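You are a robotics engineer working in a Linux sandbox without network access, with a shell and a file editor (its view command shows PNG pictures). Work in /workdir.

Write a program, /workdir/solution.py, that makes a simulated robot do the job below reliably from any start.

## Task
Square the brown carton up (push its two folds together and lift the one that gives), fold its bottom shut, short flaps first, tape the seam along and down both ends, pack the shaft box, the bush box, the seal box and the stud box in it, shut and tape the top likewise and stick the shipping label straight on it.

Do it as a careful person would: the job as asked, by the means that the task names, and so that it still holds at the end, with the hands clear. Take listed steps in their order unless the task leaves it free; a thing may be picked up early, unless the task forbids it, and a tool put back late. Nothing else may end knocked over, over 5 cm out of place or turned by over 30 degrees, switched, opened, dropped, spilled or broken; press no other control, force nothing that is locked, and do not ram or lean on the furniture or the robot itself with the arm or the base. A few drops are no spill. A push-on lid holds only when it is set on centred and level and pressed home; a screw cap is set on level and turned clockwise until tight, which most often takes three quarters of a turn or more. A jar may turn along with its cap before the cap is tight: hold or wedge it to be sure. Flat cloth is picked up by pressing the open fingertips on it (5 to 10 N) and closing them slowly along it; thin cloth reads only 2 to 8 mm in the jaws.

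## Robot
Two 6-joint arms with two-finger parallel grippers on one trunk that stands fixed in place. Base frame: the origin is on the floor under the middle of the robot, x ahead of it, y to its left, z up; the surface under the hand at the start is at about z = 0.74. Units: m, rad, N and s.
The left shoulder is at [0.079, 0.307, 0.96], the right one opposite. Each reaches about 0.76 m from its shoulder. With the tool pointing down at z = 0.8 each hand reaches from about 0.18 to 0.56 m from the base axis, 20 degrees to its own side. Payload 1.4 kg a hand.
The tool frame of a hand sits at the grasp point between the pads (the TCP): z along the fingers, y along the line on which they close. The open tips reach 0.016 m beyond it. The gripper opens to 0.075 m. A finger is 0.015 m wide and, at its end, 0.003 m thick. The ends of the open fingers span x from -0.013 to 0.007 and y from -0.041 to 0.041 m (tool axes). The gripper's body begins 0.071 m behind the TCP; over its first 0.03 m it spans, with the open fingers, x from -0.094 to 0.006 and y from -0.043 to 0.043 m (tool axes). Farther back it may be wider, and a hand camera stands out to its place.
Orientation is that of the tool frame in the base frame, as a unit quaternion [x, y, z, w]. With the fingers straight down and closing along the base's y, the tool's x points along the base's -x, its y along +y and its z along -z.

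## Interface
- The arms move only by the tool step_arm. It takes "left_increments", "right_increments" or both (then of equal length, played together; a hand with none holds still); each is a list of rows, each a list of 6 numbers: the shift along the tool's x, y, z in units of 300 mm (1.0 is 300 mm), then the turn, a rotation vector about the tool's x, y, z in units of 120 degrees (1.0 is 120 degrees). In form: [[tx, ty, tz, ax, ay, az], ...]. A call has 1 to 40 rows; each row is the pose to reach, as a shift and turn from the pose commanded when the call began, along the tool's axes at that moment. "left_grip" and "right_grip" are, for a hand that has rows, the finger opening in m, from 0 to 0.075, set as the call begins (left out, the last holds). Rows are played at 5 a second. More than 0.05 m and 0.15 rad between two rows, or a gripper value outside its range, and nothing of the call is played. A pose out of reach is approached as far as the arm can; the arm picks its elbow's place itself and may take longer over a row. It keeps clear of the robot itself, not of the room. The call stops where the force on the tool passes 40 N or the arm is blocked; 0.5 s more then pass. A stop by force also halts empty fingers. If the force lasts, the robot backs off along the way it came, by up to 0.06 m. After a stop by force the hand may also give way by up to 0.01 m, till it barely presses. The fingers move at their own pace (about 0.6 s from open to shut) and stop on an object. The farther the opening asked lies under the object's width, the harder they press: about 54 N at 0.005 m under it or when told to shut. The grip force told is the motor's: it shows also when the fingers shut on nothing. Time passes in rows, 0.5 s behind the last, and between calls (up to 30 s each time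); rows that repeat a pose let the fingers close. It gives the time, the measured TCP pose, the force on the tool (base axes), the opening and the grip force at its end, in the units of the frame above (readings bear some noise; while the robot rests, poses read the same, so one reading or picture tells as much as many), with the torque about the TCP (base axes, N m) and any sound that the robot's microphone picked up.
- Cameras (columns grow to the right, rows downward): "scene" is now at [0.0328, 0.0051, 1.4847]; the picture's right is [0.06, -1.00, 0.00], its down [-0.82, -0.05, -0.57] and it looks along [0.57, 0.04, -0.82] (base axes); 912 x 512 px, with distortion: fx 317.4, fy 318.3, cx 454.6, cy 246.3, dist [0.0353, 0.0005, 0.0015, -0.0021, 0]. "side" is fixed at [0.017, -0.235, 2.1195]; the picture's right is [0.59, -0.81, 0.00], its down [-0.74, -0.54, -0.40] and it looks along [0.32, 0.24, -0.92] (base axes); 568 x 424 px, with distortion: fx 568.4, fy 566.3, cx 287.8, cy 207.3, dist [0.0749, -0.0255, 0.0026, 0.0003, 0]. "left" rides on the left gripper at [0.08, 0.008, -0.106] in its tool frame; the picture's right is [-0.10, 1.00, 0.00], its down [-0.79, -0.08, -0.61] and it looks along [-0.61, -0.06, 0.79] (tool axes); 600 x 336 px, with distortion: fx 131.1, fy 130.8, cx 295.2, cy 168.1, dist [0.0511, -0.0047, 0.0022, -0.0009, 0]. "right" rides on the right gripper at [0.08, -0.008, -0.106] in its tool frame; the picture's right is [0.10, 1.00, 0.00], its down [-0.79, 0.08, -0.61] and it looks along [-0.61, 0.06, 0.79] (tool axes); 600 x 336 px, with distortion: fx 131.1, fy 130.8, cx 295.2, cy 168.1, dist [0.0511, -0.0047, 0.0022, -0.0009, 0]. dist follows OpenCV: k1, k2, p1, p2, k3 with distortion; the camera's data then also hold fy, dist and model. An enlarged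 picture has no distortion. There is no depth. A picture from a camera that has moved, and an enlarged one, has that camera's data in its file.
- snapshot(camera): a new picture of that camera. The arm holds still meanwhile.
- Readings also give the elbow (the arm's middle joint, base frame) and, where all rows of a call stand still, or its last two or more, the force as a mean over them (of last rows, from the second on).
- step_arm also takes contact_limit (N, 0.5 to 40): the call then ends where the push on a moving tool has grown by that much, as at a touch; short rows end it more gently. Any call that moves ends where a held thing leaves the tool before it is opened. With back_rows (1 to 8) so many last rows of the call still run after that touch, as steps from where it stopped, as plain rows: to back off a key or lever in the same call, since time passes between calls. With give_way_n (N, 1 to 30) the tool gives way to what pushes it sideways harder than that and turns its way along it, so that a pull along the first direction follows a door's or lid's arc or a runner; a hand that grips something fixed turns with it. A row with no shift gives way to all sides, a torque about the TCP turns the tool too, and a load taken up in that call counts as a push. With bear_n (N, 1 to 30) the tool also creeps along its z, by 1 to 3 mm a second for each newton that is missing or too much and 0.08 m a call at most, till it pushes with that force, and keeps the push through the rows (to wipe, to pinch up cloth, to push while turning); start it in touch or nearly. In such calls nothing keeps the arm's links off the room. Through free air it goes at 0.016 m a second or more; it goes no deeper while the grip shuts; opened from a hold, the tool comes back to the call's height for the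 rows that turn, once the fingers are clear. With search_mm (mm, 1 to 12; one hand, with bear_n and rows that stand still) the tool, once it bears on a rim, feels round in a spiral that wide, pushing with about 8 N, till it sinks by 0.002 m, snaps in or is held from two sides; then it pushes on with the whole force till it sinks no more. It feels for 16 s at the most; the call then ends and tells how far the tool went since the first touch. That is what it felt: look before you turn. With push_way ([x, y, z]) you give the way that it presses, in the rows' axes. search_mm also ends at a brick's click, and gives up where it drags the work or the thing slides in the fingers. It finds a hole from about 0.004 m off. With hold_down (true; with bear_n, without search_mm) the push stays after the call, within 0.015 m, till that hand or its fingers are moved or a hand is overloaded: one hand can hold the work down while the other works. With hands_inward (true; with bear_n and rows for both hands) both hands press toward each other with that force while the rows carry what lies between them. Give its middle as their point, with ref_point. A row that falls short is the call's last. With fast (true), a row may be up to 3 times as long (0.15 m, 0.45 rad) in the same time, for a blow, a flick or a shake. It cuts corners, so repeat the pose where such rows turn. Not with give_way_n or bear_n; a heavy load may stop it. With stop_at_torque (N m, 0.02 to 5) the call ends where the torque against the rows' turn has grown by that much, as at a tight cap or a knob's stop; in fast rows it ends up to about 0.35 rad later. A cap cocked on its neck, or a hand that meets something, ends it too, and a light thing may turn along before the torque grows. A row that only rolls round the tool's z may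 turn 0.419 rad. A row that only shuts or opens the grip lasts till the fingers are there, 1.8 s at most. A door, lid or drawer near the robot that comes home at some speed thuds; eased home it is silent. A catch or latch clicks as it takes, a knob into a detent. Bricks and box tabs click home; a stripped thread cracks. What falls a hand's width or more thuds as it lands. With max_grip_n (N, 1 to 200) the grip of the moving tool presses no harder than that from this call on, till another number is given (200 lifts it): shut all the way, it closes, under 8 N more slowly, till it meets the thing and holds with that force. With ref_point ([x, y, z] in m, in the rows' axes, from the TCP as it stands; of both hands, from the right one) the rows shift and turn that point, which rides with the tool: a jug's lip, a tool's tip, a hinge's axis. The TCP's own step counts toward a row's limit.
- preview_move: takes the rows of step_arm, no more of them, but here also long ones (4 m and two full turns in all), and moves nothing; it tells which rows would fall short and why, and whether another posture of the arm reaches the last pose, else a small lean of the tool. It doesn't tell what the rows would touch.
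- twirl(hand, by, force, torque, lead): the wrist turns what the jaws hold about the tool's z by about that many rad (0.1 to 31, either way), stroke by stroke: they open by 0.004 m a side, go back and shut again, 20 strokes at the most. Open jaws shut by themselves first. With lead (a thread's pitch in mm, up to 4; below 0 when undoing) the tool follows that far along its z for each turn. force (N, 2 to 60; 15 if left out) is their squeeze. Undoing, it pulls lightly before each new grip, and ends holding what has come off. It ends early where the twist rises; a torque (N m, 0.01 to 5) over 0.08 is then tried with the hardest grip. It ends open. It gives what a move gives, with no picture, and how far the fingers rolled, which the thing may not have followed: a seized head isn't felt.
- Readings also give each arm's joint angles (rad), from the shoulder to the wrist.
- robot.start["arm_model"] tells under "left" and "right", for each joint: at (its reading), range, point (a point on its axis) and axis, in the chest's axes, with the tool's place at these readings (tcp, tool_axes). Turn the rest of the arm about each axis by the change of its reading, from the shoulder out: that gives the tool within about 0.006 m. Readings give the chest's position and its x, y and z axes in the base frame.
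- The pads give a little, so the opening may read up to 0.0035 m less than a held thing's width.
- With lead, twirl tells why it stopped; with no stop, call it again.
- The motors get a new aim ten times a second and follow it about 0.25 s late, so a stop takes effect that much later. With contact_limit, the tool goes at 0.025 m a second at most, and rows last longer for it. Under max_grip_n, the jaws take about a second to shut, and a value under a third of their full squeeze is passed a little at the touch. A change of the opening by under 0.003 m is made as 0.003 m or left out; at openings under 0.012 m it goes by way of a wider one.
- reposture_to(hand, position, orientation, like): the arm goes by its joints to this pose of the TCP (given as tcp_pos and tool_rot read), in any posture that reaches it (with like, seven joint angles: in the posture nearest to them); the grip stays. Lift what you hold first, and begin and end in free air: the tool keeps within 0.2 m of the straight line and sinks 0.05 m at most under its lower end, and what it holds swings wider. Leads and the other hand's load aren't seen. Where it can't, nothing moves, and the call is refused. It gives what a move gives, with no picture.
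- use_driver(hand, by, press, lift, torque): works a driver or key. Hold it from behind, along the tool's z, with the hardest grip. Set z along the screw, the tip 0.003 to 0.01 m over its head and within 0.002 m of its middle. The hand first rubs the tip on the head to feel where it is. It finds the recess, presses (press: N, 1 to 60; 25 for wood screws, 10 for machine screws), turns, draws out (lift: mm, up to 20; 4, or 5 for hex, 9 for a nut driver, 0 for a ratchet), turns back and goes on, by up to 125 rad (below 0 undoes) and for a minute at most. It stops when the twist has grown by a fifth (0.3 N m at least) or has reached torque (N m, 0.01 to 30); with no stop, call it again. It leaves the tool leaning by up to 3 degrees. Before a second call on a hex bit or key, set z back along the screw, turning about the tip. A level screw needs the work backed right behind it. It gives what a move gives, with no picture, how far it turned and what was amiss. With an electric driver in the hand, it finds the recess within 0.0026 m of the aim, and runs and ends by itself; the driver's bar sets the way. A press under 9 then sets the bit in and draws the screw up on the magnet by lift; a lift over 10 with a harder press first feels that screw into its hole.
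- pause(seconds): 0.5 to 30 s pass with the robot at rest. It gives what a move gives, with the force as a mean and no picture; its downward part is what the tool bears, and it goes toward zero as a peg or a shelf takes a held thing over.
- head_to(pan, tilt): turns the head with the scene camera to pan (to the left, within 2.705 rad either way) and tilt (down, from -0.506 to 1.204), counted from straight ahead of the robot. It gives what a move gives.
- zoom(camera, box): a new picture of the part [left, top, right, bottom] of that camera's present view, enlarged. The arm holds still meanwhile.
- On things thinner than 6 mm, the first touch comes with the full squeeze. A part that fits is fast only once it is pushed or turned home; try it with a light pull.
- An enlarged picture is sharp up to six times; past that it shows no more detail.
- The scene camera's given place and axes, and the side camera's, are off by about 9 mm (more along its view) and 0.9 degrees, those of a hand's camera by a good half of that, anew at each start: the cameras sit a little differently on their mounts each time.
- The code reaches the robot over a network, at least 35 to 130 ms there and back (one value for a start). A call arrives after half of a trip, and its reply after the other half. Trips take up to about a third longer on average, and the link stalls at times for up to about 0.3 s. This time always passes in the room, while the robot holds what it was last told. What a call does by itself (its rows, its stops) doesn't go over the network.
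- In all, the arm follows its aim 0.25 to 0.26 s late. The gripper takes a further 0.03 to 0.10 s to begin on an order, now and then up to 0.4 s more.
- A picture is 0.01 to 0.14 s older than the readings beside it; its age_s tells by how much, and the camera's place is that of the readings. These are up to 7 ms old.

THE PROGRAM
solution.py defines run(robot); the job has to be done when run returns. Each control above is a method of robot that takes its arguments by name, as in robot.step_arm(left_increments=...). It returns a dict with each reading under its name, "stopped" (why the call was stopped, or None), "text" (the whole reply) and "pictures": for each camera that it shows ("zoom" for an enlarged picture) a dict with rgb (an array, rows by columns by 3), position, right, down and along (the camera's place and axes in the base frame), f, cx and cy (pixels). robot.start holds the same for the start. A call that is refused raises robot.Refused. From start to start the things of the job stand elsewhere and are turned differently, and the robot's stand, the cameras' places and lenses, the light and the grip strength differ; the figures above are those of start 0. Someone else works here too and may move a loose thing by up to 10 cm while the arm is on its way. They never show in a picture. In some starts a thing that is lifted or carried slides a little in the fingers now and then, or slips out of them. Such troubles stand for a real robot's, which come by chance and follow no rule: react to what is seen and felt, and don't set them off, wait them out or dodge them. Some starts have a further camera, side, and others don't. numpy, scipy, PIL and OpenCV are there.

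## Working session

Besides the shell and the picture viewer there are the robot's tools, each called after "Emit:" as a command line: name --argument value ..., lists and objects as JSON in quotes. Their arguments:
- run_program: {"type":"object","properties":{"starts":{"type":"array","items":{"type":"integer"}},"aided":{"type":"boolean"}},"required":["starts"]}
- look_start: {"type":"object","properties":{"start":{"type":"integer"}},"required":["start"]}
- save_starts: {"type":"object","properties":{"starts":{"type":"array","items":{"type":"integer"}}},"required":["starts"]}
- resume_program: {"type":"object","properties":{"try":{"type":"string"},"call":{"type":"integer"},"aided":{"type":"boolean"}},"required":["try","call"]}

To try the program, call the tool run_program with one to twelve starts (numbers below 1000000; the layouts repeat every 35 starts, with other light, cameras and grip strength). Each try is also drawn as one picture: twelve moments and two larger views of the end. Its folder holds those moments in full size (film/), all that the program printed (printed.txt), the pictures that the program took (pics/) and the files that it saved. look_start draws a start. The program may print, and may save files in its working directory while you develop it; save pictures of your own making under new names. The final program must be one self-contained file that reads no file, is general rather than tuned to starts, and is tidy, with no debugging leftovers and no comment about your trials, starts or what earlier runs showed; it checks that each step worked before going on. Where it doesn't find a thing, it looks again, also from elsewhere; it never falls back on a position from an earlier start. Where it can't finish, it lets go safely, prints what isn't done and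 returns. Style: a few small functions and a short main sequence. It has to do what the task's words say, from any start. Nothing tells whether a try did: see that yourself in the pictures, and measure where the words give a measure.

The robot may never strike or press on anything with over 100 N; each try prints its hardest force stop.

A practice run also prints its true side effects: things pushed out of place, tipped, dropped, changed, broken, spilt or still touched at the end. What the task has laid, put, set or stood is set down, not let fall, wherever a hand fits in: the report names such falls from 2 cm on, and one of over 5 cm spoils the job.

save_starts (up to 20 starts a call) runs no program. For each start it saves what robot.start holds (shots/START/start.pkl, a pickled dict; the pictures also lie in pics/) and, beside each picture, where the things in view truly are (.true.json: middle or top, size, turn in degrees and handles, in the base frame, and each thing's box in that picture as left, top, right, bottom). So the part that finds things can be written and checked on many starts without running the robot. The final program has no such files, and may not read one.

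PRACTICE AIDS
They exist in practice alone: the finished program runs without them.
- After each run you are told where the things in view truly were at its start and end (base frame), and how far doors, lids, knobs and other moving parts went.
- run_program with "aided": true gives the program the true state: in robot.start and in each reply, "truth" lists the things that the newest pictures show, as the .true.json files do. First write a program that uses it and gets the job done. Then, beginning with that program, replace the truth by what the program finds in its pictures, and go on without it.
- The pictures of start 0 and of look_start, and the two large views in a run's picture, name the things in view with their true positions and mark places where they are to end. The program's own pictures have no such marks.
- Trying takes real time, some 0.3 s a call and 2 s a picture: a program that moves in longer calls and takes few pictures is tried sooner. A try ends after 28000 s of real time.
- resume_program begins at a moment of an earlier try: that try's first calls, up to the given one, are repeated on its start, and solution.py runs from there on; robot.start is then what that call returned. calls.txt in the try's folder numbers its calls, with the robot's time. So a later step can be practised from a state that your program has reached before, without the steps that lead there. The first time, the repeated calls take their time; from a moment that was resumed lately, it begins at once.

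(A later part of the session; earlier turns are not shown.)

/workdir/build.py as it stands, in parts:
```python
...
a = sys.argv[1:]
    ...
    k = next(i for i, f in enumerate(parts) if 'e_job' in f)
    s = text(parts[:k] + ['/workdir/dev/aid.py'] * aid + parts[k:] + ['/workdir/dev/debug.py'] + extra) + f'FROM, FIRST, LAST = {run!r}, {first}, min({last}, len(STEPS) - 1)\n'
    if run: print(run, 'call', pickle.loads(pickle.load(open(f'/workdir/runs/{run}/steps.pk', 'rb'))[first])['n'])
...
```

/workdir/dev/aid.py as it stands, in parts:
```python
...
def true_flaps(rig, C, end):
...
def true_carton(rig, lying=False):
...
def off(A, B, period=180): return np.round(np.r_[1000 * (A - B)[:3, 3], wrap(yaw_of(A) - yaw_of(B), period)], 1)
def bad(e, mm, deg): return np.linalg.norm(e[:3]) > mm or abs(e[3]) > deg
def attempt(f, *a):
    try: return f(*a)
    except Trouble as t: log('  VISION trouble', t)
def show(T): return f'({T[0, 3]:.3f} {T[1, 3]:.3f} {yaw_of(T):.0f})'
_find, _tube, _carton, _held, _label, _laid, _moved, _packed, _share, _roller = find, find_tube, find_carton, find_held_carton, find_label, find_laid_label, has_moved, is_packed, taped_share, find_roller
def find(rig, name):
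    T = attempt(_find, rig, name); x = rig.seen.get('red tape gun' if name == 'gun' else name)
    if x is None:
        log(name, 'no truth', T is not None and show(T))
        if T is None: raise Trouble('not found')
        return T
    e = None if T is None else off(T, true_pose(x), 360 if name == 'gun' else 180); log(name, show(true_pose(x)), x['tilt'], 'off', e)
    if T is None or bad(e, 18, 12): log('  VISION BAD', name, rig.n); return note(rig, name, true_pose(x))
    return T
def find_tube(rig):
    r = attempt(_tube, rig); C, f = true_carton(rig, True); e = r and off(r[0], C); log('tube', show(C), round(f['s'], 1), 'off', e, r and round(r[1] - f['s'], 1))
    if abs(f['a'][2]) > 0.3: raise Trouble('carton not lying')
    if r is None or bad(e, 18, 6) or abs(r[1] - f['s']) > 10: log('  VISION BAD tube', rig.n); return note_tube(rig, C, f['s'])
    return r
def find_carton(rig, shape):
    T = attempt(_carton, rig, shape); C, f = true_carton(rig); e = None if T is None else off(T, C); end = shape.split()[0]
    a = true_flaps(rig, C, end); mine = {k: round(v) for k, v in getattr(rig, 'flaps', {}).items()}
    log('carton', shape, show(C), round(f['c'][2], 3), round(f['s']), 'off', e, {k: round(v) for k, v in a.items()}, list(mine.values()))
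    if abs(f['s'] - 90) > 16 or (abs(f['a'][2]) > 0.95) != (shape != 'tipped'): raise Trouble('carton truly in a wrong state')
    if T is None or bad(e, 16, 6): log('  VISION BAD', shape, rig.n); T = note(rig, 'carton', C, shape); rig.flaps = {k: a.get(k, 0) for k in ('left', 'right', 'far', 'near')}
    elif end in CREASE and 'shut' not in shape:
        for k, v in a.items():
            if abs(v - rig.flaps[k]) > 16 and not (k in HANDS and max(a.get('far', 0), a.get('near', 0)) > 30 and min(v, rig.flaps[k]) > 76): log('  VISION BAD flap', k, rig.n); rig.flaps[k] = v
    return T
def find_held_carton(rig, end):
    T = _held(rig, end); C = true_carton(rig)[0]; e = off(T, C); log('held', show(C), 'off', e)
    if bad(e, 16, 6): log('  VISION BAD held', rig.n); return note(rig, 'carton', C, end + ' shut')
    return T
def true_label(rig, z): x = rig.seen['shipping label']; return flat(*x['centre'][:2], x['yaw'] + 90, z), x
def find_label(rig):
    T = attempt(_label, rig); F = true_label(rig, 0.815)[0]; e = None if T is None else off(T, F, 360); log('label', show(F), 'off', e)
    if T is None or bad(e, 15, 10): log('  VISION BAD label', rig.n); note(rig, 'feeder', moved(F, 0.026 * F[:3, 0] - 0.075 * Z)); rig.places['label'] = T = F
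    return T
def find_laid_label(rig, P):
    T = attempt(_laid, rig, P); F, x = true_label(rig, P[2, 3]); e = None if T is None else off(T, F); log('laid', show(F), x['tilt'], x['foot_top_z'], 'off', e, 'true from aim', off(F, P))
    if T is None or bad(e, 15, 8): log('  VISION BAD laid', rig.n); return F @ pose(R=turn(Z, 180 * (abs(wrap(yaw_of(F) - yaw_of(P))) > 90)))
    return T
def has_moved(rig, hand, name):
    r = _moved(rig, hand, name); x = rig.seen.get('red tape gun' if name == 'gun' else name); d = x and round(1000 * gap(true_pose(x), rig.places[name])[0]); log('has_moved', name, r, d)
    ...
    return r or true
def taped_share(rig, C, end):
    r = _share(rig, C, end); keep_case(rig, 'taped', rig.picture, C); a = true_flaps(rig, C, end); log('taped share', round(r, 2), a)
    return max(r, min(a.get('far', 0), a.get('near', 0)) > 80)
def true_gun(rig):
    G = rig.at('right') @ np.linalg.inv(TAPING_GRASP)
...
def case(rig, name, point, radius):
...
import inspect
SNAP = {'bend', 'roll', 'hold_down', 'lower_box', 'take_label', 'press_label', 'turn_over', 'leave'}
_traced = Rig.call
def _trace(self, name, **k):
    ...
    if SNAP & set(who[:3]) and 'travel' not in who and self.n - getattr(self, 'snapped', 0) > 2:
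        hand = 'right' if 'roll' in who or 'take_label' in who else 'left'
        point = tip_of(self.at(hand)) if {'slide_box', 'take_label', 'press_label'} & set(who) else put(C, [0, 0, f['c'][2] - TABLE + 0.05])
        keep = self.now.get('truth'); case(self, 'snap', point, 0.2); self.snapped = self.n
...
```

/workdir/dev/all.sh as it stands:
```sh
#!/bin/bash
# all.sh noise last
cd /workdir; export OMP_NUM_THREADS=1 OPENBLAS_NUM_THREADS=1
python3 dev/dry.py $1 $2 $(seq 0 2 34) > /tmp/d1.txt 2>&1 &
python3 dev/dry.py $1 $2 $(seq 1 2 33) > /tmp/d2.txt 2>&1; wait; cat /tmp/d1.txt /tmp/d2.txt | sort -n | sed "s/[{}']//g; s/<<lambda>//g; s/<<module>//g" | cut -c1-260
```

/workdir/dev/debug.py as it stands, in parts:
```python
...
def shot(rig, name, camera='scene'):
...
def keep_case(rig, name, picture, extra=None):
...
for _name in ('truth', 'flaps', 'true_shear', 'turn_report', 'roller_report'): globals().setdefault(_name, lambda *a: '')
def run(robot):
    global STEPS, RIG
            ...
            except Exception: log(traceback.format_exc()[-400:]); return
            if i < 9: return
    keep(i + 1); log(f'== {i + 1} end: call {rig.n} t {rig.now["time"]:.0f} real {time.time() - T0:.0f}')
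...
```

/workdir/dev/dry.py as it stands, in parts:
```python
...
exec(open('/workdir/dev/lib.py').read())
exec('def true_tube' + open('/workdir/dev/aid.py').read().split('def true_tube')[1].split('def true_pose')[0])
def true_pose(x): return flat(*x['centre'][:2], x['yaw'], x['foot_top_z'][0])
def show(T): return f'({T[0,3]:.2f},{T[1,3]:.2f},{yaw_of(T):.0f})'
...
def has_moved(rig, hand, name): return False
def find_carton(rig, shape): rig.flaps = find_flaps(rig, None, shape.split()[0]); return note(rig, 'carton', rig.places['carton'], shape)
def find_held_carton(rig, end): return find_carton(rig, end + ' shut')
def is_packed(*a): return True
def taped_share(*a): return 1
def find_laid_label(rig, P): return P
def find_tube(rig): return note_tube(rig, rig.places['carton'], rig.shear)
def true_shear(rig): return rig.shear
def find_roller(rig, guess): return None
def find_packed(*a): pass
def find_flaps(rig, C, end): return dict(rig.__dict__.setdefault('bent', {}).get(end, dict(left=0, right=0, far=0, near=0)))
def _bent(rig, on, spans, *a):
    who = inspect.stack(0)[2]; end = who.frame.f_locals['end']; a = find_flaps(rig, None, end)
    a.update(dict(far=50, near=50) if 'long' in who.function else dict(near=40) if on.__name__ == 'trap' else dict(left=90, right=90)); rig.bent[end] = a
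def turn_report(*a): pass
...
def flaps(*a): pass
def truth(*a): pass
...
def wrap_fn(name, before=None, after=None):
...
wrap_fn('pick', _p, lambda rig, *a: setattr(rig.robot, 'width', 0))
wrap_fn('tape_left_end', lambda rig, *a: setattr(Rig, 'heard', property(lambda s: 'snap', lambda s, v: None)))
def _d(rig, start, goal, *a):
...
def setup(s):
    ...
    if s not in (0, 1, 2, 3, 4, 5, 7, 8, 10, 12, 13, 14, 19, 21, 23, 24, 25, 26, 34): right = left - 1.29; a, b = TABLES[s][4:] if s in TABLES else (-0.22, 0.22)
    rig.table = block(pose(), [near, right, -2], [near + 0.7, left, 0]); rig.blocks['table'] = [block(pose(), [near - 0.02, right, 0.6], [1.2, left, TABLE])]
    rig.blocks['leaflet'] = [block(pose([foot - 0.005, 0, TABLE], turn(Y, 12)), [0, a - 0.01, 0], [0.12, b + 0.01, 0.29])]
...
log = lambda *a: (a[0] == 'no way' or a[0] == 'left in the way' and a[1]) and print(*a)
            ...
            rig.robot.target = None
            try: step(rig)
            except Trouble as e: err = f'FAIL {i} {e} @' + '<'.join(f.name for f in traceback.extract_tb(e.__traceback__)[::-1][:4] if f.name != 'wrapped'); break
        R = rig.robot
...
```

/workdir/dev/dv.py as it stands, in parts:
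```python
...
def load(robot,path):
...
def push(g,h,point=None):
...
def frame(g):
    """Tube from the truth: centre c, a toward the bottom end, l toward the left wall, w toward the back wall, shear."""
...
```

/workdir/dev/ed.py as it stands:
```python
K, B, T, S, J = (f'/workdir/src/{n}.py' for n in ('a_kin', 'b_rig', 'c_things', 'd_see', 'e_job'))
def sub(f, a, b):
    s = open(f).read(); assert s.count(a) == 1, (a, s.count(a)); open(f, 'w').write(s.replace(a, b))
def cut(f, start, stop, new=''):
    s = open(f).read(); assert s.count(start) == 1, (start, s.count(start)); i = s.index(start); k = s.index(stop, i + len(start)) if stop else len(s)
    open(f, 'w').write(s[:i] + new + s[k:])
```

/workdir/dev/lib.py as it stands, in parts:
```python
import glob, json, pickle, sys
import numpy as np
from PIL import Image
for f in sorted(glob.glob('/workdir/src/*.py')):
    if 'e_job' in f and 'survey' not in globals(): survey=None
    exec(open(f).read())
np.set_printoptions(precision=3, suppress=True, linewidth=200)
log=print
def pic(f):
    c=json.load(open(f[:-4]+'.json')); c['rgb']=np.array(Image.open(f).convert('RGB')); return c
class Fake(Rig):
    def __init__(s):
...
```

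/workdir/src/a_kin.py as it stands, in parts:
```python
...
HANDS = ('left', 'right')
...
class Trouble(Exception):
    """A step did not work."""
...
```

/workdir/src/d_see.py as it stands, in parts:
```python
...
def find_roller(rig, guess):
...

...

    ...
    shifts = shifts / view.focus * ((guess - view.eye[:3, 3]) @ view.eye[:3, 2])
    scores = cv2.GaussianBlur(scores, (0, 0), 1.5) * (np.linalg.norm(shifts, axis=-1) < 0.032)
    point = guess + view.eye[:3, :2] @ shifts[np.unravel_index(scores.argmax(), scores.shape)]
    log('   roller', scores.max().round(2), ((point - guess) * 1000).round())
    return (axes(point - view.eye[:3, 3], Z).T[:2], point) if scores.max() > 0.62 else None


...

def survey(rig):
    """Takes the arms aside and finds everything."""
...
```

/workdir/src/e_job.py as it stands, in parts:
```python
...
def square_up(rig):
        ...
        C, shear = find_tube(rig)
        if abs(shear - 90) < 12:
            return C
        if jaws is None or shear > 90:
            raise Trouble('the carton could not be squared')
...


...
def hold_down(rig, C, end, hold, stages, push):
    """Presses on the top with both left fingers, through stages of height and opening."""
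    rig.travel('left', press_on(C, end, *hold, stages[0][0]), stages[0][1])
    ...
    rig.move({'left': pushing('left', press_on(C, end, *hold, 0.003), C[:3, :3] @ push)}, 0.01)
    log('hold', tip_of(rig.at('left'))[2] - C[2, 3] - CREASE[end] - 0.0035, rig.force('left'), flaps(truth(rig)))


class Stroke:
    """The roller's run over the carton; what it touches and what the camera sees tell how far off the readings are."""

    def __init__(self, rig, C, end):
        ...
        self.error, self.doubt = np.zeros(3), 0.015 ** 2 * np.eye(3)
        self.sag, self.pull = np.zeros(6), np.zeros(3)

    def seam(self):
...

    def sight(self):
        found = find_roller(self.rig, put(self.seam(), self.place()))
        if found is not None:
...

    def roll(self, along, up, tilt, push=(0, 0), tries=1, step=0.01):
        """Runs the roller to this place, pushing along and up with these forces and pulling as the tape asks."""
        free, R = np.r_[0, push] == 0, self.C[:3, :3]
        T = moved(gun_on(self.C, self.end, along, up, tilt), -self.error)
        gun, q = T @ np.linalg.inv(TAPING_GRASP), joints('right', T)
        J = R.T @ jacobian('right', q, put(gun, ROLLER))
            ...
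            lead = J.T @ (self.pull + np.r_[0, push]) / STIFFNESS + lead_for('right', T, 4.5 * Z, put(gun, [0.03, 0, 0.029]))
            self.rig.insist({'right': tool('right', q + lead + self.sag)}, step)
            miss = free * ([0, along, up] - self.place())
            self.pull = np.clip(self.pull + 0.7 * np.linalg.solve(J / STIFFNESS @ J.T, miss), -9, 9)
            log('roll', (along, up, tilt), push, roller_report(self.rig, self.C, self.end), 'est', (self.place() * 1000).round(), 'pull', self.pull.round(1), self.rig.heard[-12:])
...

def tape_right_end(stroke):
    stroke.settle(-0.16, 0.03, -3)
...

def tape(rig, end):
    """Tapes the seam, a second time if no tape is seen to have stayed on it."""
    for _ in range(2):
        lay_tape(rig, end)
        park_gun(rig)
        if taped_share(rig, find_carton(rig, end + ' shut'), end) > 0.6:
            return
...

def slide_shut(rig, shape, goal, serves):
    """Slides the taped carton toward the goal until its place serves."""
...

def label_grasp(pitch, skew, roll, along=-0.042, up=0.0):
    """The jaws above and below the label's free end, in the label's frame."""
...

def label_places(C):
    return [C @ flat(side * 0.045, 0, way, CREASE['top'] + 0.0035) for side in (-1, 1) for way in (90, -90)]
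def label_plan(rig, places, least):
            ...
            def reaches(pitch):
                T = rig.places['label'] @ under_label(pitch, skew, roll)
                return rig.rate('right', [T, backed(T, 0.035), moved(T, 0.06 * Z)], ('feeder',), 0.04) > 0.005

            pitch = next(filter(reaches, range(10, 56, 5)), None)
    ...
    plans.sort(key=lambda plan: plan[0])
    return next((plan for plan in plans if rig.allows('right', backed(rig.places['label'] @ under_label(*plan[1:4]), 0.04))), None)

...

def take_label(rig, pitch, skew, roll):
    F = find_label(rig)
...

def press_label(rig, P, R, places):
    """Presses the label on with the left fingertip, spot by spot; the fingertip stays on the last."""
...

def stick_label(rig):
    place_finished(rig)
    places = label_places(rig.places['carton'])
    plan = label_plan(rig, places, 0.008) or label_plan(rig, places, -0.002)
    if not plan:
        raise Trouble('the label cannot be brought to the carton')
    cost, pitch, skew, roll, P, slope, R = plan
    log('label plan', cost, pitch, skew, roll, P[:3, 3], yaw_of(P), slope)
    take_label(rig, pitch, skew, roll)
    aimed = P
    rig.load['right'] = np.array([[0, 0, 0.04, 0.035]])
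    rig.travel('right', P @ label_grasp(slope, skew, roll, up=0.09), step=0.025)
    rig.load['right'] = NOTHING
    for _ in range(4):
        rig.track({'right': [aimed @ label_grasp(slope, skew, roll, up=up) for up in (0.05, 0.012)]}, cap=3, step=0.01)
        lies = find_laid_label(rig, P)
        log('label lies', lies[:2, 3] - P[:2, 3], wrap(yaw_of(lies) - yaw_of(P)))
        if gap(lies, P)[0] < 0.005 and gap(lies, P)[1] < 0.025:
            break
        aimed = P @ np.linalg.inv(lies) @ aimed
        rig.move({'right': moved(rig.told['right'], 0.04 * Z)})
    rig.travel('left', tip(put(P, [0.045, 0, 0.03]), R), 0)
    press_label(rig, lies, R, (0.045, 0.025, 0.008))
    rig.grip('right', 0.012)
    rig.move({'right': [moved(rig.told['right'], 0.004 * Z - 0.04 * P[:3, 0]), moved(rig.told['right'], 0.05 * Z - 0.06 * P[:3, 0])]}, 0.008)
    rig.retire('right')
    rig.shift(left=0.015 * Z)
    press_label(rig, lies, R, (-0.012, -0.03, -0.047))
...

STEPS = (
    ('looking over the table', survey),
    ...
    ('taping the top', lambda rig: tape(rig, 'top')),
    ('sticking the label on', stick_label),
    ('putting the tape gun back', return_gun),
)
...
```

View /workdir/v/a.png

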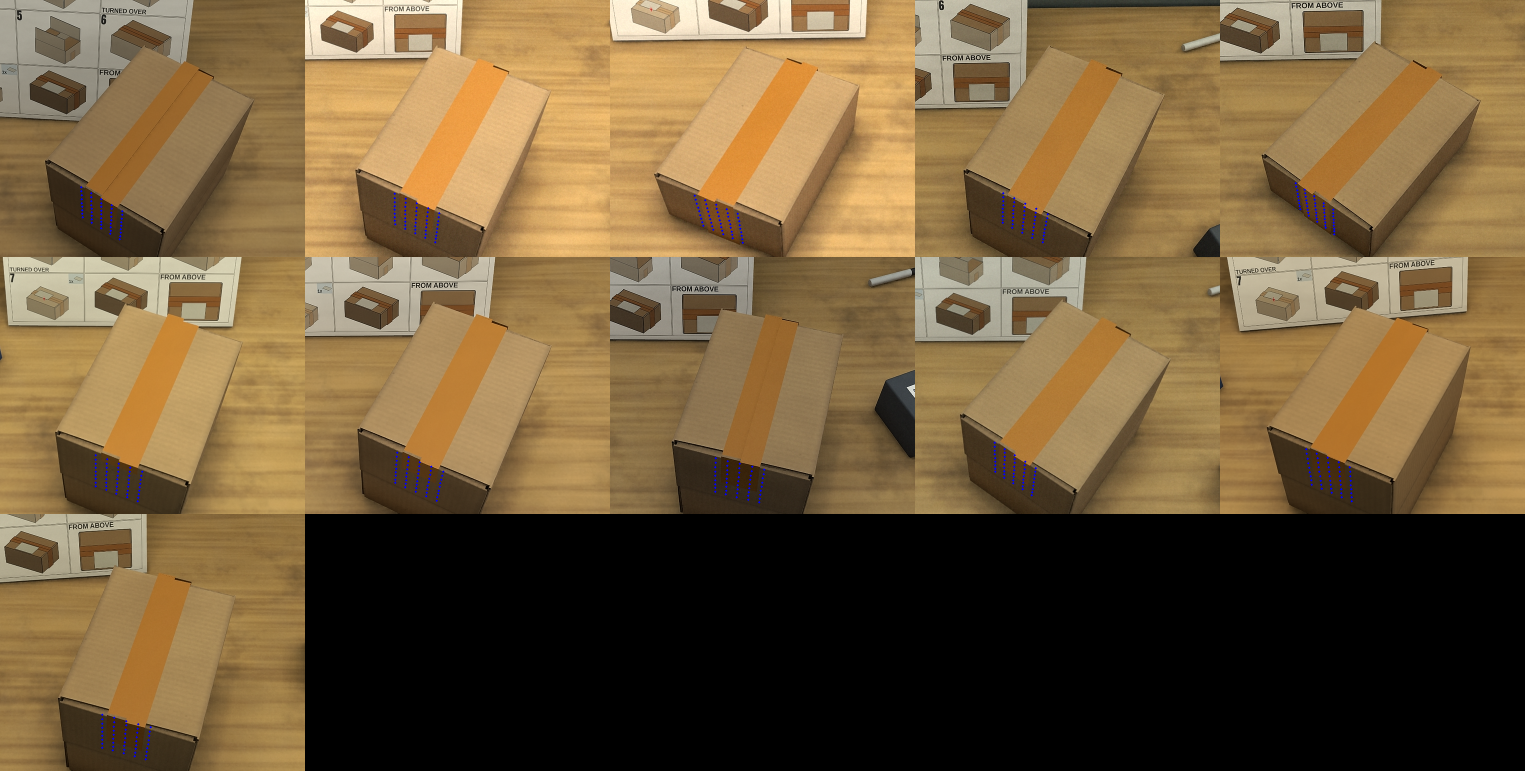

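```bash
cd /workdir && cat > /tmp/e4.py <<'EOF'
exec(open('/workdir/dev/ed.py').read())
sub(S, "def find_roller(rig, guess):", "def find_roller(rig, guess, least):")
sub(S, "* (np.linalg.norm(shifts, axis=-1) < 0.032)", "* (np.linalg.norm(shifts, axis=-1) < 0.038)")
sub(S, "if scores.max() > 0.62 else None", "if scores.max() > least else None")
cut(S, "def taped_share(rig, C, end):", "def is_packed", '''def taped_share(view, C, start, stop):
    """The share of a line on the carton along which tape is seen."""
    pixels = view.pixels(put(C, np.linspace(start, stop, 40)[None]))
    return (view.sample(view.shows('orange'), pixels) > 0.5).sum() / ((view.sample(view.hidden, pixels) < 0.5).sum() + 0.1)


def is_taped(rig, end):
    """Whether tape is seen all along the seam and well down the end that faces the camera."""
    C, top = find_carton(rig, end + ' shut'), CREASE[end] + 0.003
    view = look(rig, put(C, top * Z), 0.17)
    shares = taped_share(view, C, [0, -0.112, top], [0, 0.112, top]), taped_share(view, C, [0, LENGTH + 0.002, top - 0.012], [0, LENGTH + 0.002, top - 0.037])
    log('taped shares', shares)
    return shares[0] > 0.9 and shares[1] > 0.7


def has_turned(rig, before, after):
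    """Whether the carton looks more like its new shape than its old one; once it is taped, the tape's place tells."""
    C = rig.places['carton']
    view = look(rig, put(C, 0.09 * Z), 0.27)
    old = LOOKS[before].match(view, C, 0.3)
    if before == 'tube':
        return LOOKS[after].match(view, C, 0.3).quality > old.quality
    seam = np.array([-DEPTH - 0.005, 0, WIDTH] if before == 'tipped' else [0, 0, CREASE['bottom'] + 0.003])
    log('   old seam', taped_share(view, old.place, seam - 0.1 * Y, seam + 0.1 * Y))
    return taped_share(view, old.place, seam - 0.1 * Y, seam + 0.1 * Y) < 0.5


''')
cut(S, "def find_laid_label(rig, P):", "def survey", '''def find_laid_label(rig, P):
    """Where the label lies on the carton, about at the place P; None if it is not seen there."""
    found = LOOKS['label'].check(rig, P, 0.4)
    return found.place if found.quality > 0.4 else None


''')
sub(J, '''        if abs(shear - 90) < 12:
            return C
''', '''        if abs(shear - 90) < 12:
            return C @ pose(-WIDTH * np.cos(np.radians(shear)) * Y)
''')
sub(J, "        if jaws is None or shear > 90:", "        if jaws is None or shear > 90:")

# --- taping
sub(J, '''        self.sag, self.pull = np.zeros(6), np.zeros(3)
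''', '''        self.sag, self.pull, self.across, self.brace = np.zeros(6), np.zeros(3), 0.0, None
''')
sub(J, '''    def sight(self):
        found = find_roller(self.rig, put(self.seam(), self.place()))''', '''    def sight(self, least=0.42):
        found = find_roller(self.rig, put(self.seam(), self.place()), least)''')
sub(J, '''        """Runs the roller to this place, pushing along and up with these forces and pulling as the tape asks."""''',
       '''        """Runs the roller to this place, pushing along and up with these forces and pulling as the tape asks.

        The left hand, if it braces the carton, takes up half of the push along."""''')
sub(J, "        T = moved(gun_on(self.C, self.end, along, up, tilt), -self.error)\n", "        T = moved(gun_on(self.C, self.end, along, up, tilt), self.across * R[:, 0] - self.error)\n")
sub(J, '''            self.rig.insist({'right': tool('right', q + lead + self.sag)}, step)
            miss = free * ([0, along, up] - self.place())
''', '''            goals = {'right': tool('right', q + lead + self.sag)}
            if self.brace is not None:
                goals['left'] = pushing('left', self.brace, R @ [0, 1.5 - push[0] / 2, -14])
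            self.rig.insist(goals, step)
            miss = free * ([self.across, along, up] - self.place())
''')
cut(J, "def tape_right_end(stroke):", "def slide_shut", '''def tape_right_end(rig, stroke):
    """Rolls up the right end, and again a little aside if the tape is not heard to unwind."""
    for stroke.across in (0.005, 0.016, -0.008):
        stroke.settle(-0.16, 0.03, -3)
        stroke.sight()
        stroke.roll(-0.163, -0.064, -3, tries=2, step=0.02)
        stroke.touch(-WALL, -0.064, -3, (7, 0))
        for up in (-0.04, -0.016):
            stroke.roll(-WALL, up, -3, (7, 0))
        if 'rip' in rig.heard:
            break
        stroke.pull = np.zeros(3)
        stroke.roll(-0.16, -0.016, -3)
    stroke.across = 0.0
    stroke.roll(-WALL, 0.028, -3, tries=3)
    stroke.sight()
    stroke.roll(-0.109, 0.028, -3, tries=4)


def tape_seam(rig, stroke):
    """Rolls along the seam; half way the left hand makes room and holds the carton by its far flap."""
    stroke.touch(-0.109, 0.0125, -3, (0, -7))
    stroke.sight()
    for along, tilt in ((-0.08, -6), (-0.05, -10), (-0.02, -15)):
        stroke.roll(along, 0.0125, tilt, (0, -7))
    rig.shift(left=0.05 * Z)
    stroke.brace = hold_down(rig, stroke.C, stroke.end, side_hold(rig, stroke.C, stroke.end)[1], ((0.04, 0), (0.01, 0)), [0, 1.5, -14])
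    stroke.C = find_held_carton(rig, stroke.end + ' shut')
    for along, tilt in ((0.02, -28), (0.05, -40), (0.08, -48)):
        stroke.sight(0.62)
        stroke.roll(along, 0.0125, tilt, (0, -7))
    stroke.touch(0.09, 0.0125, -48, (0, -7))
    stroke.sight(0.62)
    stroke.roll(0.113, 0.0125, -48, (0, -7), tries=2)


def tape_left_end(rig, stroke):
    """Rolls down the left end and tips the gun until its blade is heard to cut."""
    stroke.across = -0.006
    stroke.roll(0.152, 0.018, -48, tries=3)
    stroke.roll(0.15, -0.013, -48, tries=3)
    stroke.touch(WALL, -0.013, -48, (-7, 0))
    stroke.C, rig.heard = find_held_carton(rig, stroke.end + ' shut'), ''
    stroke.roll(WALL, -0.04, -48, (-7, 0), tries=2)
    for tilt, force in ((-20, 5), (-14, 8), (-8, 9)):
        stroke.roll(WALL, -0.064, -48, (-7, 0), tries=2)
        stroke.roll(WALL, -0.064, tilt, (-force, 0))
        if 'snap' in rig.heard:
            return
    log('NOT CUT')


def lay_tape(rig, end):
    """Lays one strip up the right end, along the seam and down the left end, and cuts it."""
    stroke, rig.heard = persist(rig, lambda: bring_gun(rig, end)), ''
    tape_right_end(rig, stroke)
    tape_seam(rig, stroke)
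    log('seam', rig.heard.count('rip'), rig.heard.count('snap'))
    tape_left_end(rig, stroke)
    stroke.pull = np.zeros(3)
    stroke.roll(0.15, -0.06, -25, step=0.015)
    stroke.brace = None
    rig.shift(left=0.05 * Z)
    rig.retire('left')
    stroke.roll(0.165, -0.055, -25, step=0.015)
    stroke.roll(0.17, 0.04, -35, step=0.02)
    log('taped', rig.heard.count('rip'), rig.heard.count('snap'), flaps(truth(rig)))


def tape(rig, end):
    """Tapes the seam where it stands or, if the carton has strayed, at its place again."""
    goal = rig.places[end + ' taping']
    if rig.shape == end + ' shut':
        slide_shut(rig, rig.shape, goal, lambda C, tries: near(C, goal, 0.03, 10))
    lay_tape(rig, end)
    park_gun(rig)
    if not is_taped(rig, end):
        raise Trouble('the tape did not stay on all the way')


''')
sub(J, '''    """Presses on the top with both left fingers, through stages of height and opening."""''', '''    """Presses on the top with both left fingers, through stages of height and opening, and gives the hand's pose."""''')
sub(J, '''flaps(truth(rig)))


class Stroke:''', '''flaps(truth(rig)))
    return press_on(C, end, *hold, 0.003)


class Stroke:''')
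sub(J, '''def tape(rig, end):
    """Tapes the seam where it stands or, if the carton has strayed, at its place again."""
    goal = rig.places[end + ' taping']
    if rig.shape == end + ' shut':
        slide_shut(rig, rig.shape, goal, lambda C, tries: near(C, goal, 0.03, 10))
''', '''def tape(rig, end):
''')

# --- label
cut(J, "def label_grasp(pitch, skew, roll, along=-0.042, up=0.0):", "def label_places", '''def label_grasp(pitch, skew, roll, along=-0.044, up=0.0, opening=0.0):
    """The jaws, one above the other, with the lower fingertip at this place in the label's frame."""
    return tip([along, 0, up] + opening / 2 * turn(Y, pitch) @ Z, turn(Y, pitch) @ turn(Z, skew) @ aim(0, 90, roll=roll))


def label_gap(pitch):
    """How far the lower fingertip goes below the label's free end, and the opening that keeps the upper one above it."""
    below = 0.015 * np.tan(np.radians(pitch)) + 0.014
    return below, min(0.075, (below + 0.014) / np.cos(np.radians(pitch)))


def before_label(pitch, skew, roll, along, up=0.0):
    below, opening = label_gap(pitch)
    return label_grasp(pitch, skew, roll, along, up - below, opening)


''')
sub(J, '''                T = rig.places['label'] @ under_label(pitch, skew, roll)
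                return rig.rate('right', [T, backed(T, 0.035), moved(T, 0.06 * Z)], ('feeder',), 0.04) > 0.005
''', '''                poses = [rig.places['label'] @ before_label(pitch, skew, roll, *at) for at in ((-0.078, 0), (-0.04, 0), (-0.06, 0.07))]
                return rig.rate('right', poses, ('feeder',), label_gap(pitch)[1]) > 0.005
''')
sub(J, "rig.allows('right', backed(rig.places['label'] @ under_label(*plan[1:4]), 0.04))", "rig.allows('right', rig.places['label'] @ before_label(*plan[1:4], -0.08))")
cut(J, "def take_label(rig, pitch, skew, roll):", "def press_label", '''def take_label(rig, *way):
    """Feels for the feeder's front wall with the lower fingertip, shuts the jaws on the label's free end and peels it off."""
    F, (below, opening) = find_label(rig), label_gap(way[0])
    rig.travel('right', F @ before_label(*way, -0.078, below + 0.025), opening)
    rig.track({'right': [F @ before_label(*way, *at) for at in ((-0.078, below), (-0.078, 0), (-0.078, 0), (-0.052, 0))]}, cap=3, step=0.008)
    rig.move({'right': moved(rig.told['right'], 0.025 * F[:3, 0])}, 0.005)
    wall = put(np.linalg.inv(F), put(rig.at('right') @ np.linalg.inv(before_label(*way, 0)), 0 * X))[0]
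    log('wall', wall)
    for share in (1, 0.65, 0.3):
        rig.track({'right': F @ label_grasp(*way, wall - 0.01, -below * share, opening * share)}, cap=3, tries=2, step=0.006, grip={'right': opening * share})
    rig.move({'right': moved(rig.told['right'], (F @ (label_grasp(*way, up=0.002) - label_grasp(*way, up=-0.3 * below, opening=0.3 * opening)))[:3, 3])},
             0.004, grip={'right': 0}, wait=5, max_grip_n=30)
    rig.move({'right': moved(rig.told['right'], 0.1 * Z)}, 0.012)


def hold_label(rig, P, way):
    """Holds the label just over its place P, as well as the camera can tell, and gives where it lies; None if it is not seen."""
    rig.load['right'] = np.array([[0, 0, 0.04, 0.035]])
    rig.travel('right', P @ label_grasp(*way, up=0.09), step=0.025)
    rig.load['right'], aimed = NOTHING, P
    for tries in range(4):
        rig.track({'right': [aimed @ label_grasp(*way, up=up) for up in (0.05, 0.012)]}, cap=3, step=0.01)
        lies = find_laid_label(rig, P)
        if lies is None or near(lies, P, 0.005, 1.5) or tries == 3:
            return lies
        aimed = P @ np.linalg.inv(lies) @ aimed
        rig.move({'right': moved(rig.told['right'], 0.04 * Z)})


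''')
cut(J, "def stick_label(rig):", "STEPS = (", '''def stick_label(rig):
    find_carton(rig, 'top shut')
    places = label_places(rig.places['carton'])
    plan = label_plan(rig, places, 0.008) or label_plan(rig, places, -0.002)
    if not plan:
        raise Trouble('the label cannot be brought to the carton')
    _, pitch, skew, roll, P, slope, R = plan
    log('label plan', plan[0], pitch, skew, roll, P[:3, 3], yaw_of(P), slope)
    take_label(rig, pitch, skew, roll)
    lies = hold_label(rig, P, (slope, skew, roll))
    if lies is None:
        raise Trouble('the label did not come along')
    rig.travel('left', tip(put(P, [0.045, 0, 0.03]), R), 0)
    press_label(rig, lies, R, (0.045, 0.025, 0.008))
    rig.grip('right', 0.012)
    rig.move({'right': [moved(rig.told['right'], 0.004 * Z - 0.04 * P[:3, 0]), moved(rig.told['right'], 0.05 * Z - 0.06 * P[:3, 0])]}, 0.008)
    rig.retire('right')
    rig.shift(left=0.015 * Z)
    press_label(rig, lies, R, (-0.012, -0.03, -0.047))
    rig.shift(left=0.05 * Z)
    rig.retire('left')
    lies = find_laid_label(rig, P)
    if lies is None or not near(lies, P, 0.03, 8):
        raise Trouble('the label does not sit straight on the carton')


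''')
sub(J, "    ('sticking the label on', stick_label),\n", "    ('sliding the carton nearer', place_finished),\n    ('sticking the label on', stick_label),\n")
cut(J, "def run(robot):", None, '''def attempt(rig, step):
    """Does a step; after trouble the hands are taken aside and it is begun anew, twice at the most."""
    for _ in range(2):
        try:
            return step(rig)
        except Trouble as trouble:
            print(f'Once more: {trouble}.')
            log('RETRY', rig.n, trouble, shot(rig, f'retry{rig.n}'))
            let_go(rig)
    return step(rig)


def run(robot):
    rig = Rig(robot)
    for number, (_, step) in enumerate(STEPS):
        try:
            attempt(rig, step)
        except (Trouble, robot.Refused) as trouble:
            print(f'Gave up: {trouble}. Not done: ' + ', '.join(name for name, _ in STEPS[number:]) + '.')
            return let_go(rig)
    print('The carton is packed, taped and labelled.')
''')
# --- dev files
A='/workdir/dev/aid.py'; D='/workdir/dev/debug.py'; R='/workdir/dev/dry.py'
cut(A, "def attempt(f, *a):", "def true_gun", '''def show(T): return f'({T[0, 3]:.3f} {T[1, 3]:.3f} {yaw_of(T):.0f})'
_find, _tube, _carton, _held, _label, _laid, _moved, _packed, _taped, _roller, _turned = find, find_tube, find_carton, find_held_carton, find_label, find_laid_label, has_moved, is_packed, is_taped, find_roller, has_turned
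def guarded(f):
    def g(*a):
        try: f(*a)
        except Exception as e: log('  aid error', repr(e))
    return g
def watch(real, report):
    def f(rig, *a):
        r = real(rig, *a); guarded(report)(rig, r, *a); return r
    return f
def r_find(rig, T, name):
    x = rig.seen.get('red tape gun' if name == 'gun' else name); e = off(T, true_pose(x), 360 if name == 'gun' else 180); log(name, show(true_pose(x)), x['tilt'], 'off', e)
    if bad(e, 18, 12): log('  VISION BAD', name, rig.n)
def r_tube(rig, r):
    C, f = true_carton(rig, True); e = off(r[0], C); log('tube', show(C), round(f['s'], 1), 'off', e, round(r[1] - f['s'], 1))
    if bad(e, 18, 6) or abs(r[1] - f['s']) > 10 or abs(f['a'][2]) > 0.3: log('  VISION BAD tube', rig.n)
def r_carton(rig, T, shape=None):
    shape = rig.shape; C, f = true_carton(rig); e = off(T, C); end = shape.split()[0]; a = true_flaps(rig, C, end)
    log('carton', shape, show(C), round(f['c'][2], 3), round(f['s']), 'off', e, {k: round(v) for k, v in a.items()}, [round(v) for v in rig.flaps.values()])
    if abs(f['s'] - 90) > 16 or (abs(f['a'][2]) > 0.95) != (shape != 'tipped'): log('  WRONG STATE', rig.n)
    if bad(e, 16, 6): log('  VISION BAD', shape, rig.n)
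    elif end in CREASE and 'shut' not in shape:
        for k, v in a.items():
            if abs(v - rig.flaps[k]) > 16 and not (k in HANDS and max(a.get('far', 0), a.get('near', 0)) > 30 and min(v, rig.flaps[k]) > 76): log('  VISION BAD flap', k, rig.n)
def r_held(rig, T, shape):
    C = true_carton(rig)[0]; e = off(T, C); log('held', show(C), 'off', e)
    if bad(e, 16, 6): log('  VISION BAD held', rig.n)
def true_label(rig, z): x = rig.seen['shipping label']; return flat(*x['centre'][:2], x['yaw'] + 90, z), x
def r_label(rig, T):
    F = true_label(rig, 0.815)[0]; e = off(T, F, 360); log('label', show(F), 'off', e)
    if bad(e, 15, 10): log('  VISION BAD label', rig.n)
def r_laid(rig, T, P):
    F, x = true_label(rig, P[2, 3]); e = None if T is None else off(T, F); log('laid', show(F), x['tilt'], x['foot_top_z'], 'off', e, 'true from aim', off(F, P))
    if T is None or bad(e, 15, 8): log('  VISION BAD laid', rig.n)
def r_moved(rig, r, hand, name):
    x = rig.seen.get('red tape gun' if name == 'gun' else name); d = x and round(1000 * gap(true_pose(x), rig.places[name])[0]); log('has_moved', name, r, d)
    if x and not r and d > 22: log('  VISION BAD moved', rig.n)
def r_packed(rig, r, C, name):
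    keep_case(rig, 'packed ' + name, rig.left_picture, C); case(rig, 'packed', put(C, 0.05 * Z), 0.2); K = true_carton(rig)[0]
    log('  in', *(f"{n[:4]} {np.round(1000 * put(np.linalg.inv(K), rig.seen[n]['centre']))} {round(wrap(rig.seen[n]['yaw'] - yaw_of(K), 180))} {rig.seen[n]['tilt']}" for n in list(BOXES)[:list(BOXES).index(name) + 1]))
    p = put(np.linalg.inv(K), rig.seen[name]['centre']); true = abs(p[0]) < WIDTH and abs(p[1]) < LENGTH; log('is_packed', name, r, true, 'carton moved', off(K, C))
    if r != true: log('  VISION BAD packed', rig.n)
def r_taped(rig, r, end): keep_case(rig, 'taped', rig.picture, rig.places['carton']); log('is_taped', r, true_flaps(rig, rig.places['carton'], end))
def r_turned(rig, r, before, after): f = true_carton(rig)[1]; log('has_turned', r, f['a'], round(f['s']))
find, find_tube, find_carton, find_held_carton, find_label, find_laid_label, has_moved, is_packed, is_taped, has_turned = (watch(*p) for p in (
    (_find, r_find), (_tube, r_tube), (_carton, r_carton), (_held, r_held), (_label, r_label), (_laid, r_laid), (_moved, r_moved), (_packed, r_packed), (_taped, r_taped), (_turned, r_turned)))
''')
sub(A, "def find_roller(rig, guess):\n    r = _roller(rig, guess);", "def find_roller(rig, guess, least):\n    r = _roller(rig, guess, least);")
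sub(A, "SNAP = {'bend',", "SNAP = {'bend', 'bend_short_flaps', 'hold_label',")
sub(A, "'take_label' in who else 'left'", "{'take_label', 'hold_label'} & set(who) else 'left'")
sub(A, "{'slide_box', 'take_label', 'press_label'}", "{'slide_box', 'take_label', 'hold_label', 'press_label'}")
sub(D, "        try: step(rig)\n", "        try: attempt(rig, step)\n")
sub(D, "if i < 9: return", "if i < 10: return")
sub(R, "def find_carton(rig, shape): rig.flaps", "def find_carton(rig, shape=None): shape = shape or rig.shape; rig.flaps")
sub(R, "def find_held_carton(rig, end): return find_carton(rig, end + ' shut')", "def find_held_carton(rig, shape): return find_carton(rig, shape)\ndef is_taped(rig, end): find_carton(rig, end + ' shut'); return True\ndef has_turned(*a): return True")
sub(R, "def find_roller(rig, guess): return None", "def find_roller(*a): return None")
sub(R, "dict(near=40) if on.__name__ == 'trap' else dict(left=90, right=90))", "dict(left=90, right=90, near=27 * (end == 'top')))")
sub(R, "wrap_fn('tape_left_end', lambda rig, *a: setattr(Rig, 'heard', property(lambda s: 'snap',", "wrap_fn('tape_right_end', lambda rig, *a: setattr(Rig, 'heard', property(lambda s: 'rip snap',")
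EOF
python3 /tmp/e4.py && python3 build.py aid && export OMP_NUM_THREADS=1 OPENBLAS_NUM_THREADS=1 && (python3 dev/dry.py 1 19 0 34 > /tmp/o0.txt 2>&1 & python3 dev/dry.py 1 19 12 18 > /tmp/o1.txt 2>&1; wait; cat /tmp/o0.txt /tmp/o1.txt | cut -c1-400)
```

```text
0 t 1065 cpu 30 {'gun': 6, 'drag': 4, 'stud': 2, 'seal': 2, 'swin': 3, 'slid': 1, 'shaf': 1, 'bush': 1} (0.40,0.18,11) (0.42,0.12,15) (0.42,0.12,15) (0.45,-0.06,60)  arms 0.002 insist<leave; arms -0.049 travel<hold_label; arms -0.044 hold_label<stick_label; arms -0.025 travel<stick_label
34 t 1085 cpu 31 {'gun': 6, 'drag': 4, 'bush': 2, 'stud': 2, 'seal': 2, 'swin': 2, 'slid': 1, 'shaf': 1} (0.38,0.18,17) (0.39,0.12,17) (0.39,0.12,17) (0.42,-0.06,53)  r feeder -0.006 meet_folds<crack_open; arms 0.003 bend<bend_short_flaps; arms -0.001 insist<leave
12 t 1056 cpu 26 {'gun': 6, 'seal': 2, 'drag': 3, 'shaf': 2, 'bush': 2, 'swin': 2, 'stud': 1} (0.38,0.15,11) (0.42,0.03,5) (0.42,0.03,5) (0.42,-0.09,53)  arms -0.005 insist<roll
left in the way [('shaft box', np.float64(-0.008669902491325642))]
left in the way [('shaft box', np.float64(-0.05100000000000006))]
left in the way [('shaft box', np.float64(-0.05100000000000006))]
18 t 505 cpu 15 {'gun': 3, 'drag': 2, 'seal': 1, 'slid': 1, 'swin': 1} (0.38,0.12,5) (0.39,0.03,8) (0.39,0.03,8) (0.39,-0.09,67) FAIL 10 the shaft box could not be taken @take_box<<lambda><persist<pack l body -0.010 slide<slide_box
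```

```bash
cd /workdir && cat > /tmp/e5.py <<'EOF'
exec(open('/workdir/dev/ed.py').read())
sub(J, "def stick_label(rig):\n", "def stick_label(rig):\n    rig.retire()\n")
sub(J, '''    lies = find_laid_label(rig, P)
    if lies is None or not near(lies, P, 0.03, 8):
''', '''    rig.places['label'] = P


def check_label(rig):
    lies = find_laid_label(rig, rig.places['label'])
    if lies is None or not near(lies, rig.places['label'], 0.03, 8):
''')
sub(J, "    ('sticking the label on', stick_label),\n", "    ('sticking the label on', stick_label),\n    ('checking the label', check_label),\n")
sub('/workdir/dev/dry.py', "    rig.table = block(", "    if s == 18: foot, a, b = 0.656, -0.146, 0.274\n    rig.table = block(")
EOF
python3 /tmp/e5.py; cat > dev/x_label.py <<'EOF'
def choose(rig):
    def fake(rig, shape=None):
        return find_tube(rig)[0]
    def places(C):
        return [C @ flat(x, y, way, 0.008) for x in (-0.045, 0.045) for y in (-0.05, -0.14) for way in (90, -90)]
    globals().update(find_carton=fake, label_places=places)
    return (STEPS[0], STEPS[1], ('label', stick_label), ('check', check_label))
EOF
python3 build.py aid +dev/x_label.py; python3 - <<'EOF'
exec(open('/workdir/dev/dry.py').read().split("if __name__")[0])
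NOISE=0
for s in range(35):
    rig=setup(s); F=rig.places['label']; del rig.blocks['gun']
    p=label_plan(rig,label_places(flat(0.44,0.05,25)),0.008); print(s,show(F),p and p[1:4],end=' | ')
EOF
(dev/all.sh 1 20 > /tmp/all.txt 2>&1 &)
```

```text
0 (0.44,-0.34,-29) None | 1 (0.54,-0.52,14) (10, -15, 90) | 2 (0.41,-0.46,0) (35, -15, 90) | 3 (0.48,-0.45,-7) (30, -15, 90) | 4 (0.49,-0.48,24) (10, -15, 90) | 5 (0.39,-0.43,27) (30, -30, 90) | 6 (0.30,-0.39,22) None | 7 (0.41,-0.51,0) (25, -15, 90) | 8 (0.41,-0.36,0) (45, -15, 90) | 9 (0.36,-0.46,0) (35, -15, 90) | 10 (0.47,-0.41,0) (30, -15, 90) | 11 (0.34,-0.47,15) (55, -30, 90) | 12 (0.26,-0.37,-34) None | 13 (0.56,-0.36,23) (15, -15, 90) | 14 (0.30,-0.37,9) None | 15 (0.36,-0.31,0) (50, -30, 90) | 16 (0.42,-0.54,-7) (25, -15, 90) | 17 (0.49,-0.46,19) (15, -15, 90) | 18 (0.32,-0.41,0) None | 19 (0.49,-0.45,0) (30, -15, 90) | 20 (0.43,-0.42,2) (35, -15, 90) | 21 (0.56,-0.45,33) (10, -15, 90) | 22 (0.36,-0.46,0) (35, -15, 90) | 23 (0.50,-0.32,-12) (20, -30, 90) | 24 (0.32,-0.41,0) None | 25 (0.34,-0.49,-12) (45, -15, 90) | 26 (0.58,-0.40,-8) (20, -15, 90) | 27 (0.45,-0.39,-31) None | 28 (0.36,-0.36,0) (55, -15, 90) | 29 (0.40,-0.51,32) (10, -15, 90) | 30 (0.46,-0.39,-4) (35, -15, 90) | 31 (0.30,-0.46,-28) None | 32 (0.32,-0.36,0) None | 33 (0.45,-0.54,-4) (20, -15, 90) | 34 (0.47,-0.33,28) (25, -15, 90) | 
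```

```bash
cd /workdir && python3 - <<'EOF'
exec(open('/workdir/dev/dry.py').read().split("if __name__")[0])
NOISE=0
for s in (0,6,12,14,18,24,27,31,32,11,28):
    rig=setup(s); F=rig.places['label']; del rig.blocks['gun']; out=[]
    for skew in range(-45,46,15):
        for roll in (90,-90):
            def r(pitch):
                poses = [F @ before_label(pitch, skew, roll, *at) for at in ((-0.078, 0), (-0.04, 0), (-0.06, 0.07))]
                return rig.rate('right', poses, ('feeder',), label_gap(pitch)[1])
            p=next((p for p in range(10,71,5) if r(p)>0.005),None)
            if p: out.append((p,skew,roll))
    print(s,show(F),sorted(out)[:7])
EOF
```

```text
0 (0.44,-0.34,-29) [(10, -30, -90), (10, -15, -90), (20, -45, -90), (25, 0, -90), (30, 15, -90), (35, 0, 90), (40, 30, -90)]
6 (0.30,-0.39,22) [(25, 30, 90), (50, 15, 90), (50, 45, 90)]
12 (0.26,-0.37,-34) [(50, -45, -90), (65, -30, -90)]
14 (0.30,-0.37,9) [(45, 30, 90), (45, 45, 90), (65, 15, 90)]
18 (0.32,-0.41,0) [(20, 45, 90), (45, 30, 90), (50, 15, 90), (60, -45, -90), (60, 0, 90), (65, -30, 90), (65, -15, -90)]
24 (0.32,-0.41,0) [(20, 45, 90), (45, 30, 90), (50, 15, 90), (60, -45, -90), (60, 0, 90), (65, -30, 90), (65, -15, -90)]
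27 (0.45,-0.39,-31) [(10, -45, -90), (10, -30, -90), (10, -15, -90), (25, 0, -90), (30, 15, -90), (35, 0, 90), (35, 15, 90)]
31 (0.30,-0.46,-28) [(45, -45, -90), (45, -30, -90), (45, 30, 90), (45, 45, 90), (55, -15, -90), (55, 15, 90), (60, 0, -90)]
32 (0.32,-0.36,0) [(45, 45, 90), (55, 30, 90), (60, -45, -90), (60, 15, 90), (65, -15, -90), (65, -15, 90), (65, 0, -90)]
11 (0.34,-0.47,15) [(15, 15, 90), (30, 30, 90), (55, -30, 90), (60, -15, 90), (60, 0, 90), (65, -45, 90)]
28 (0.36,-0.36,0) [(45, -45, -90), (45, 0, 90), (45, 15, 90), (45, 30, 90), (45, 45, 90), (50, -45, 90), (50, -30, -90)]
```

```bash
cd /workdir && cat > dev/x_label.py <<'EOF'
def choose(rig):
    def fake(rig, shape=None):
        return find_tube(rig)[0]
    def places(C):
        return [C @ flat(x, y, way, 0.008) for x in (-0.045, 0.045) for y in (-0.08,) for way in range(-180, 180, 30)]
    globals().update(find_carton=fake, label_places=places)
    return (STEPS[0], STEPS[1], ('label', stick_label), ('check', check_label))
EOF
python3 build.py aid +dev/x_label.py
```

```text
(no output)
```

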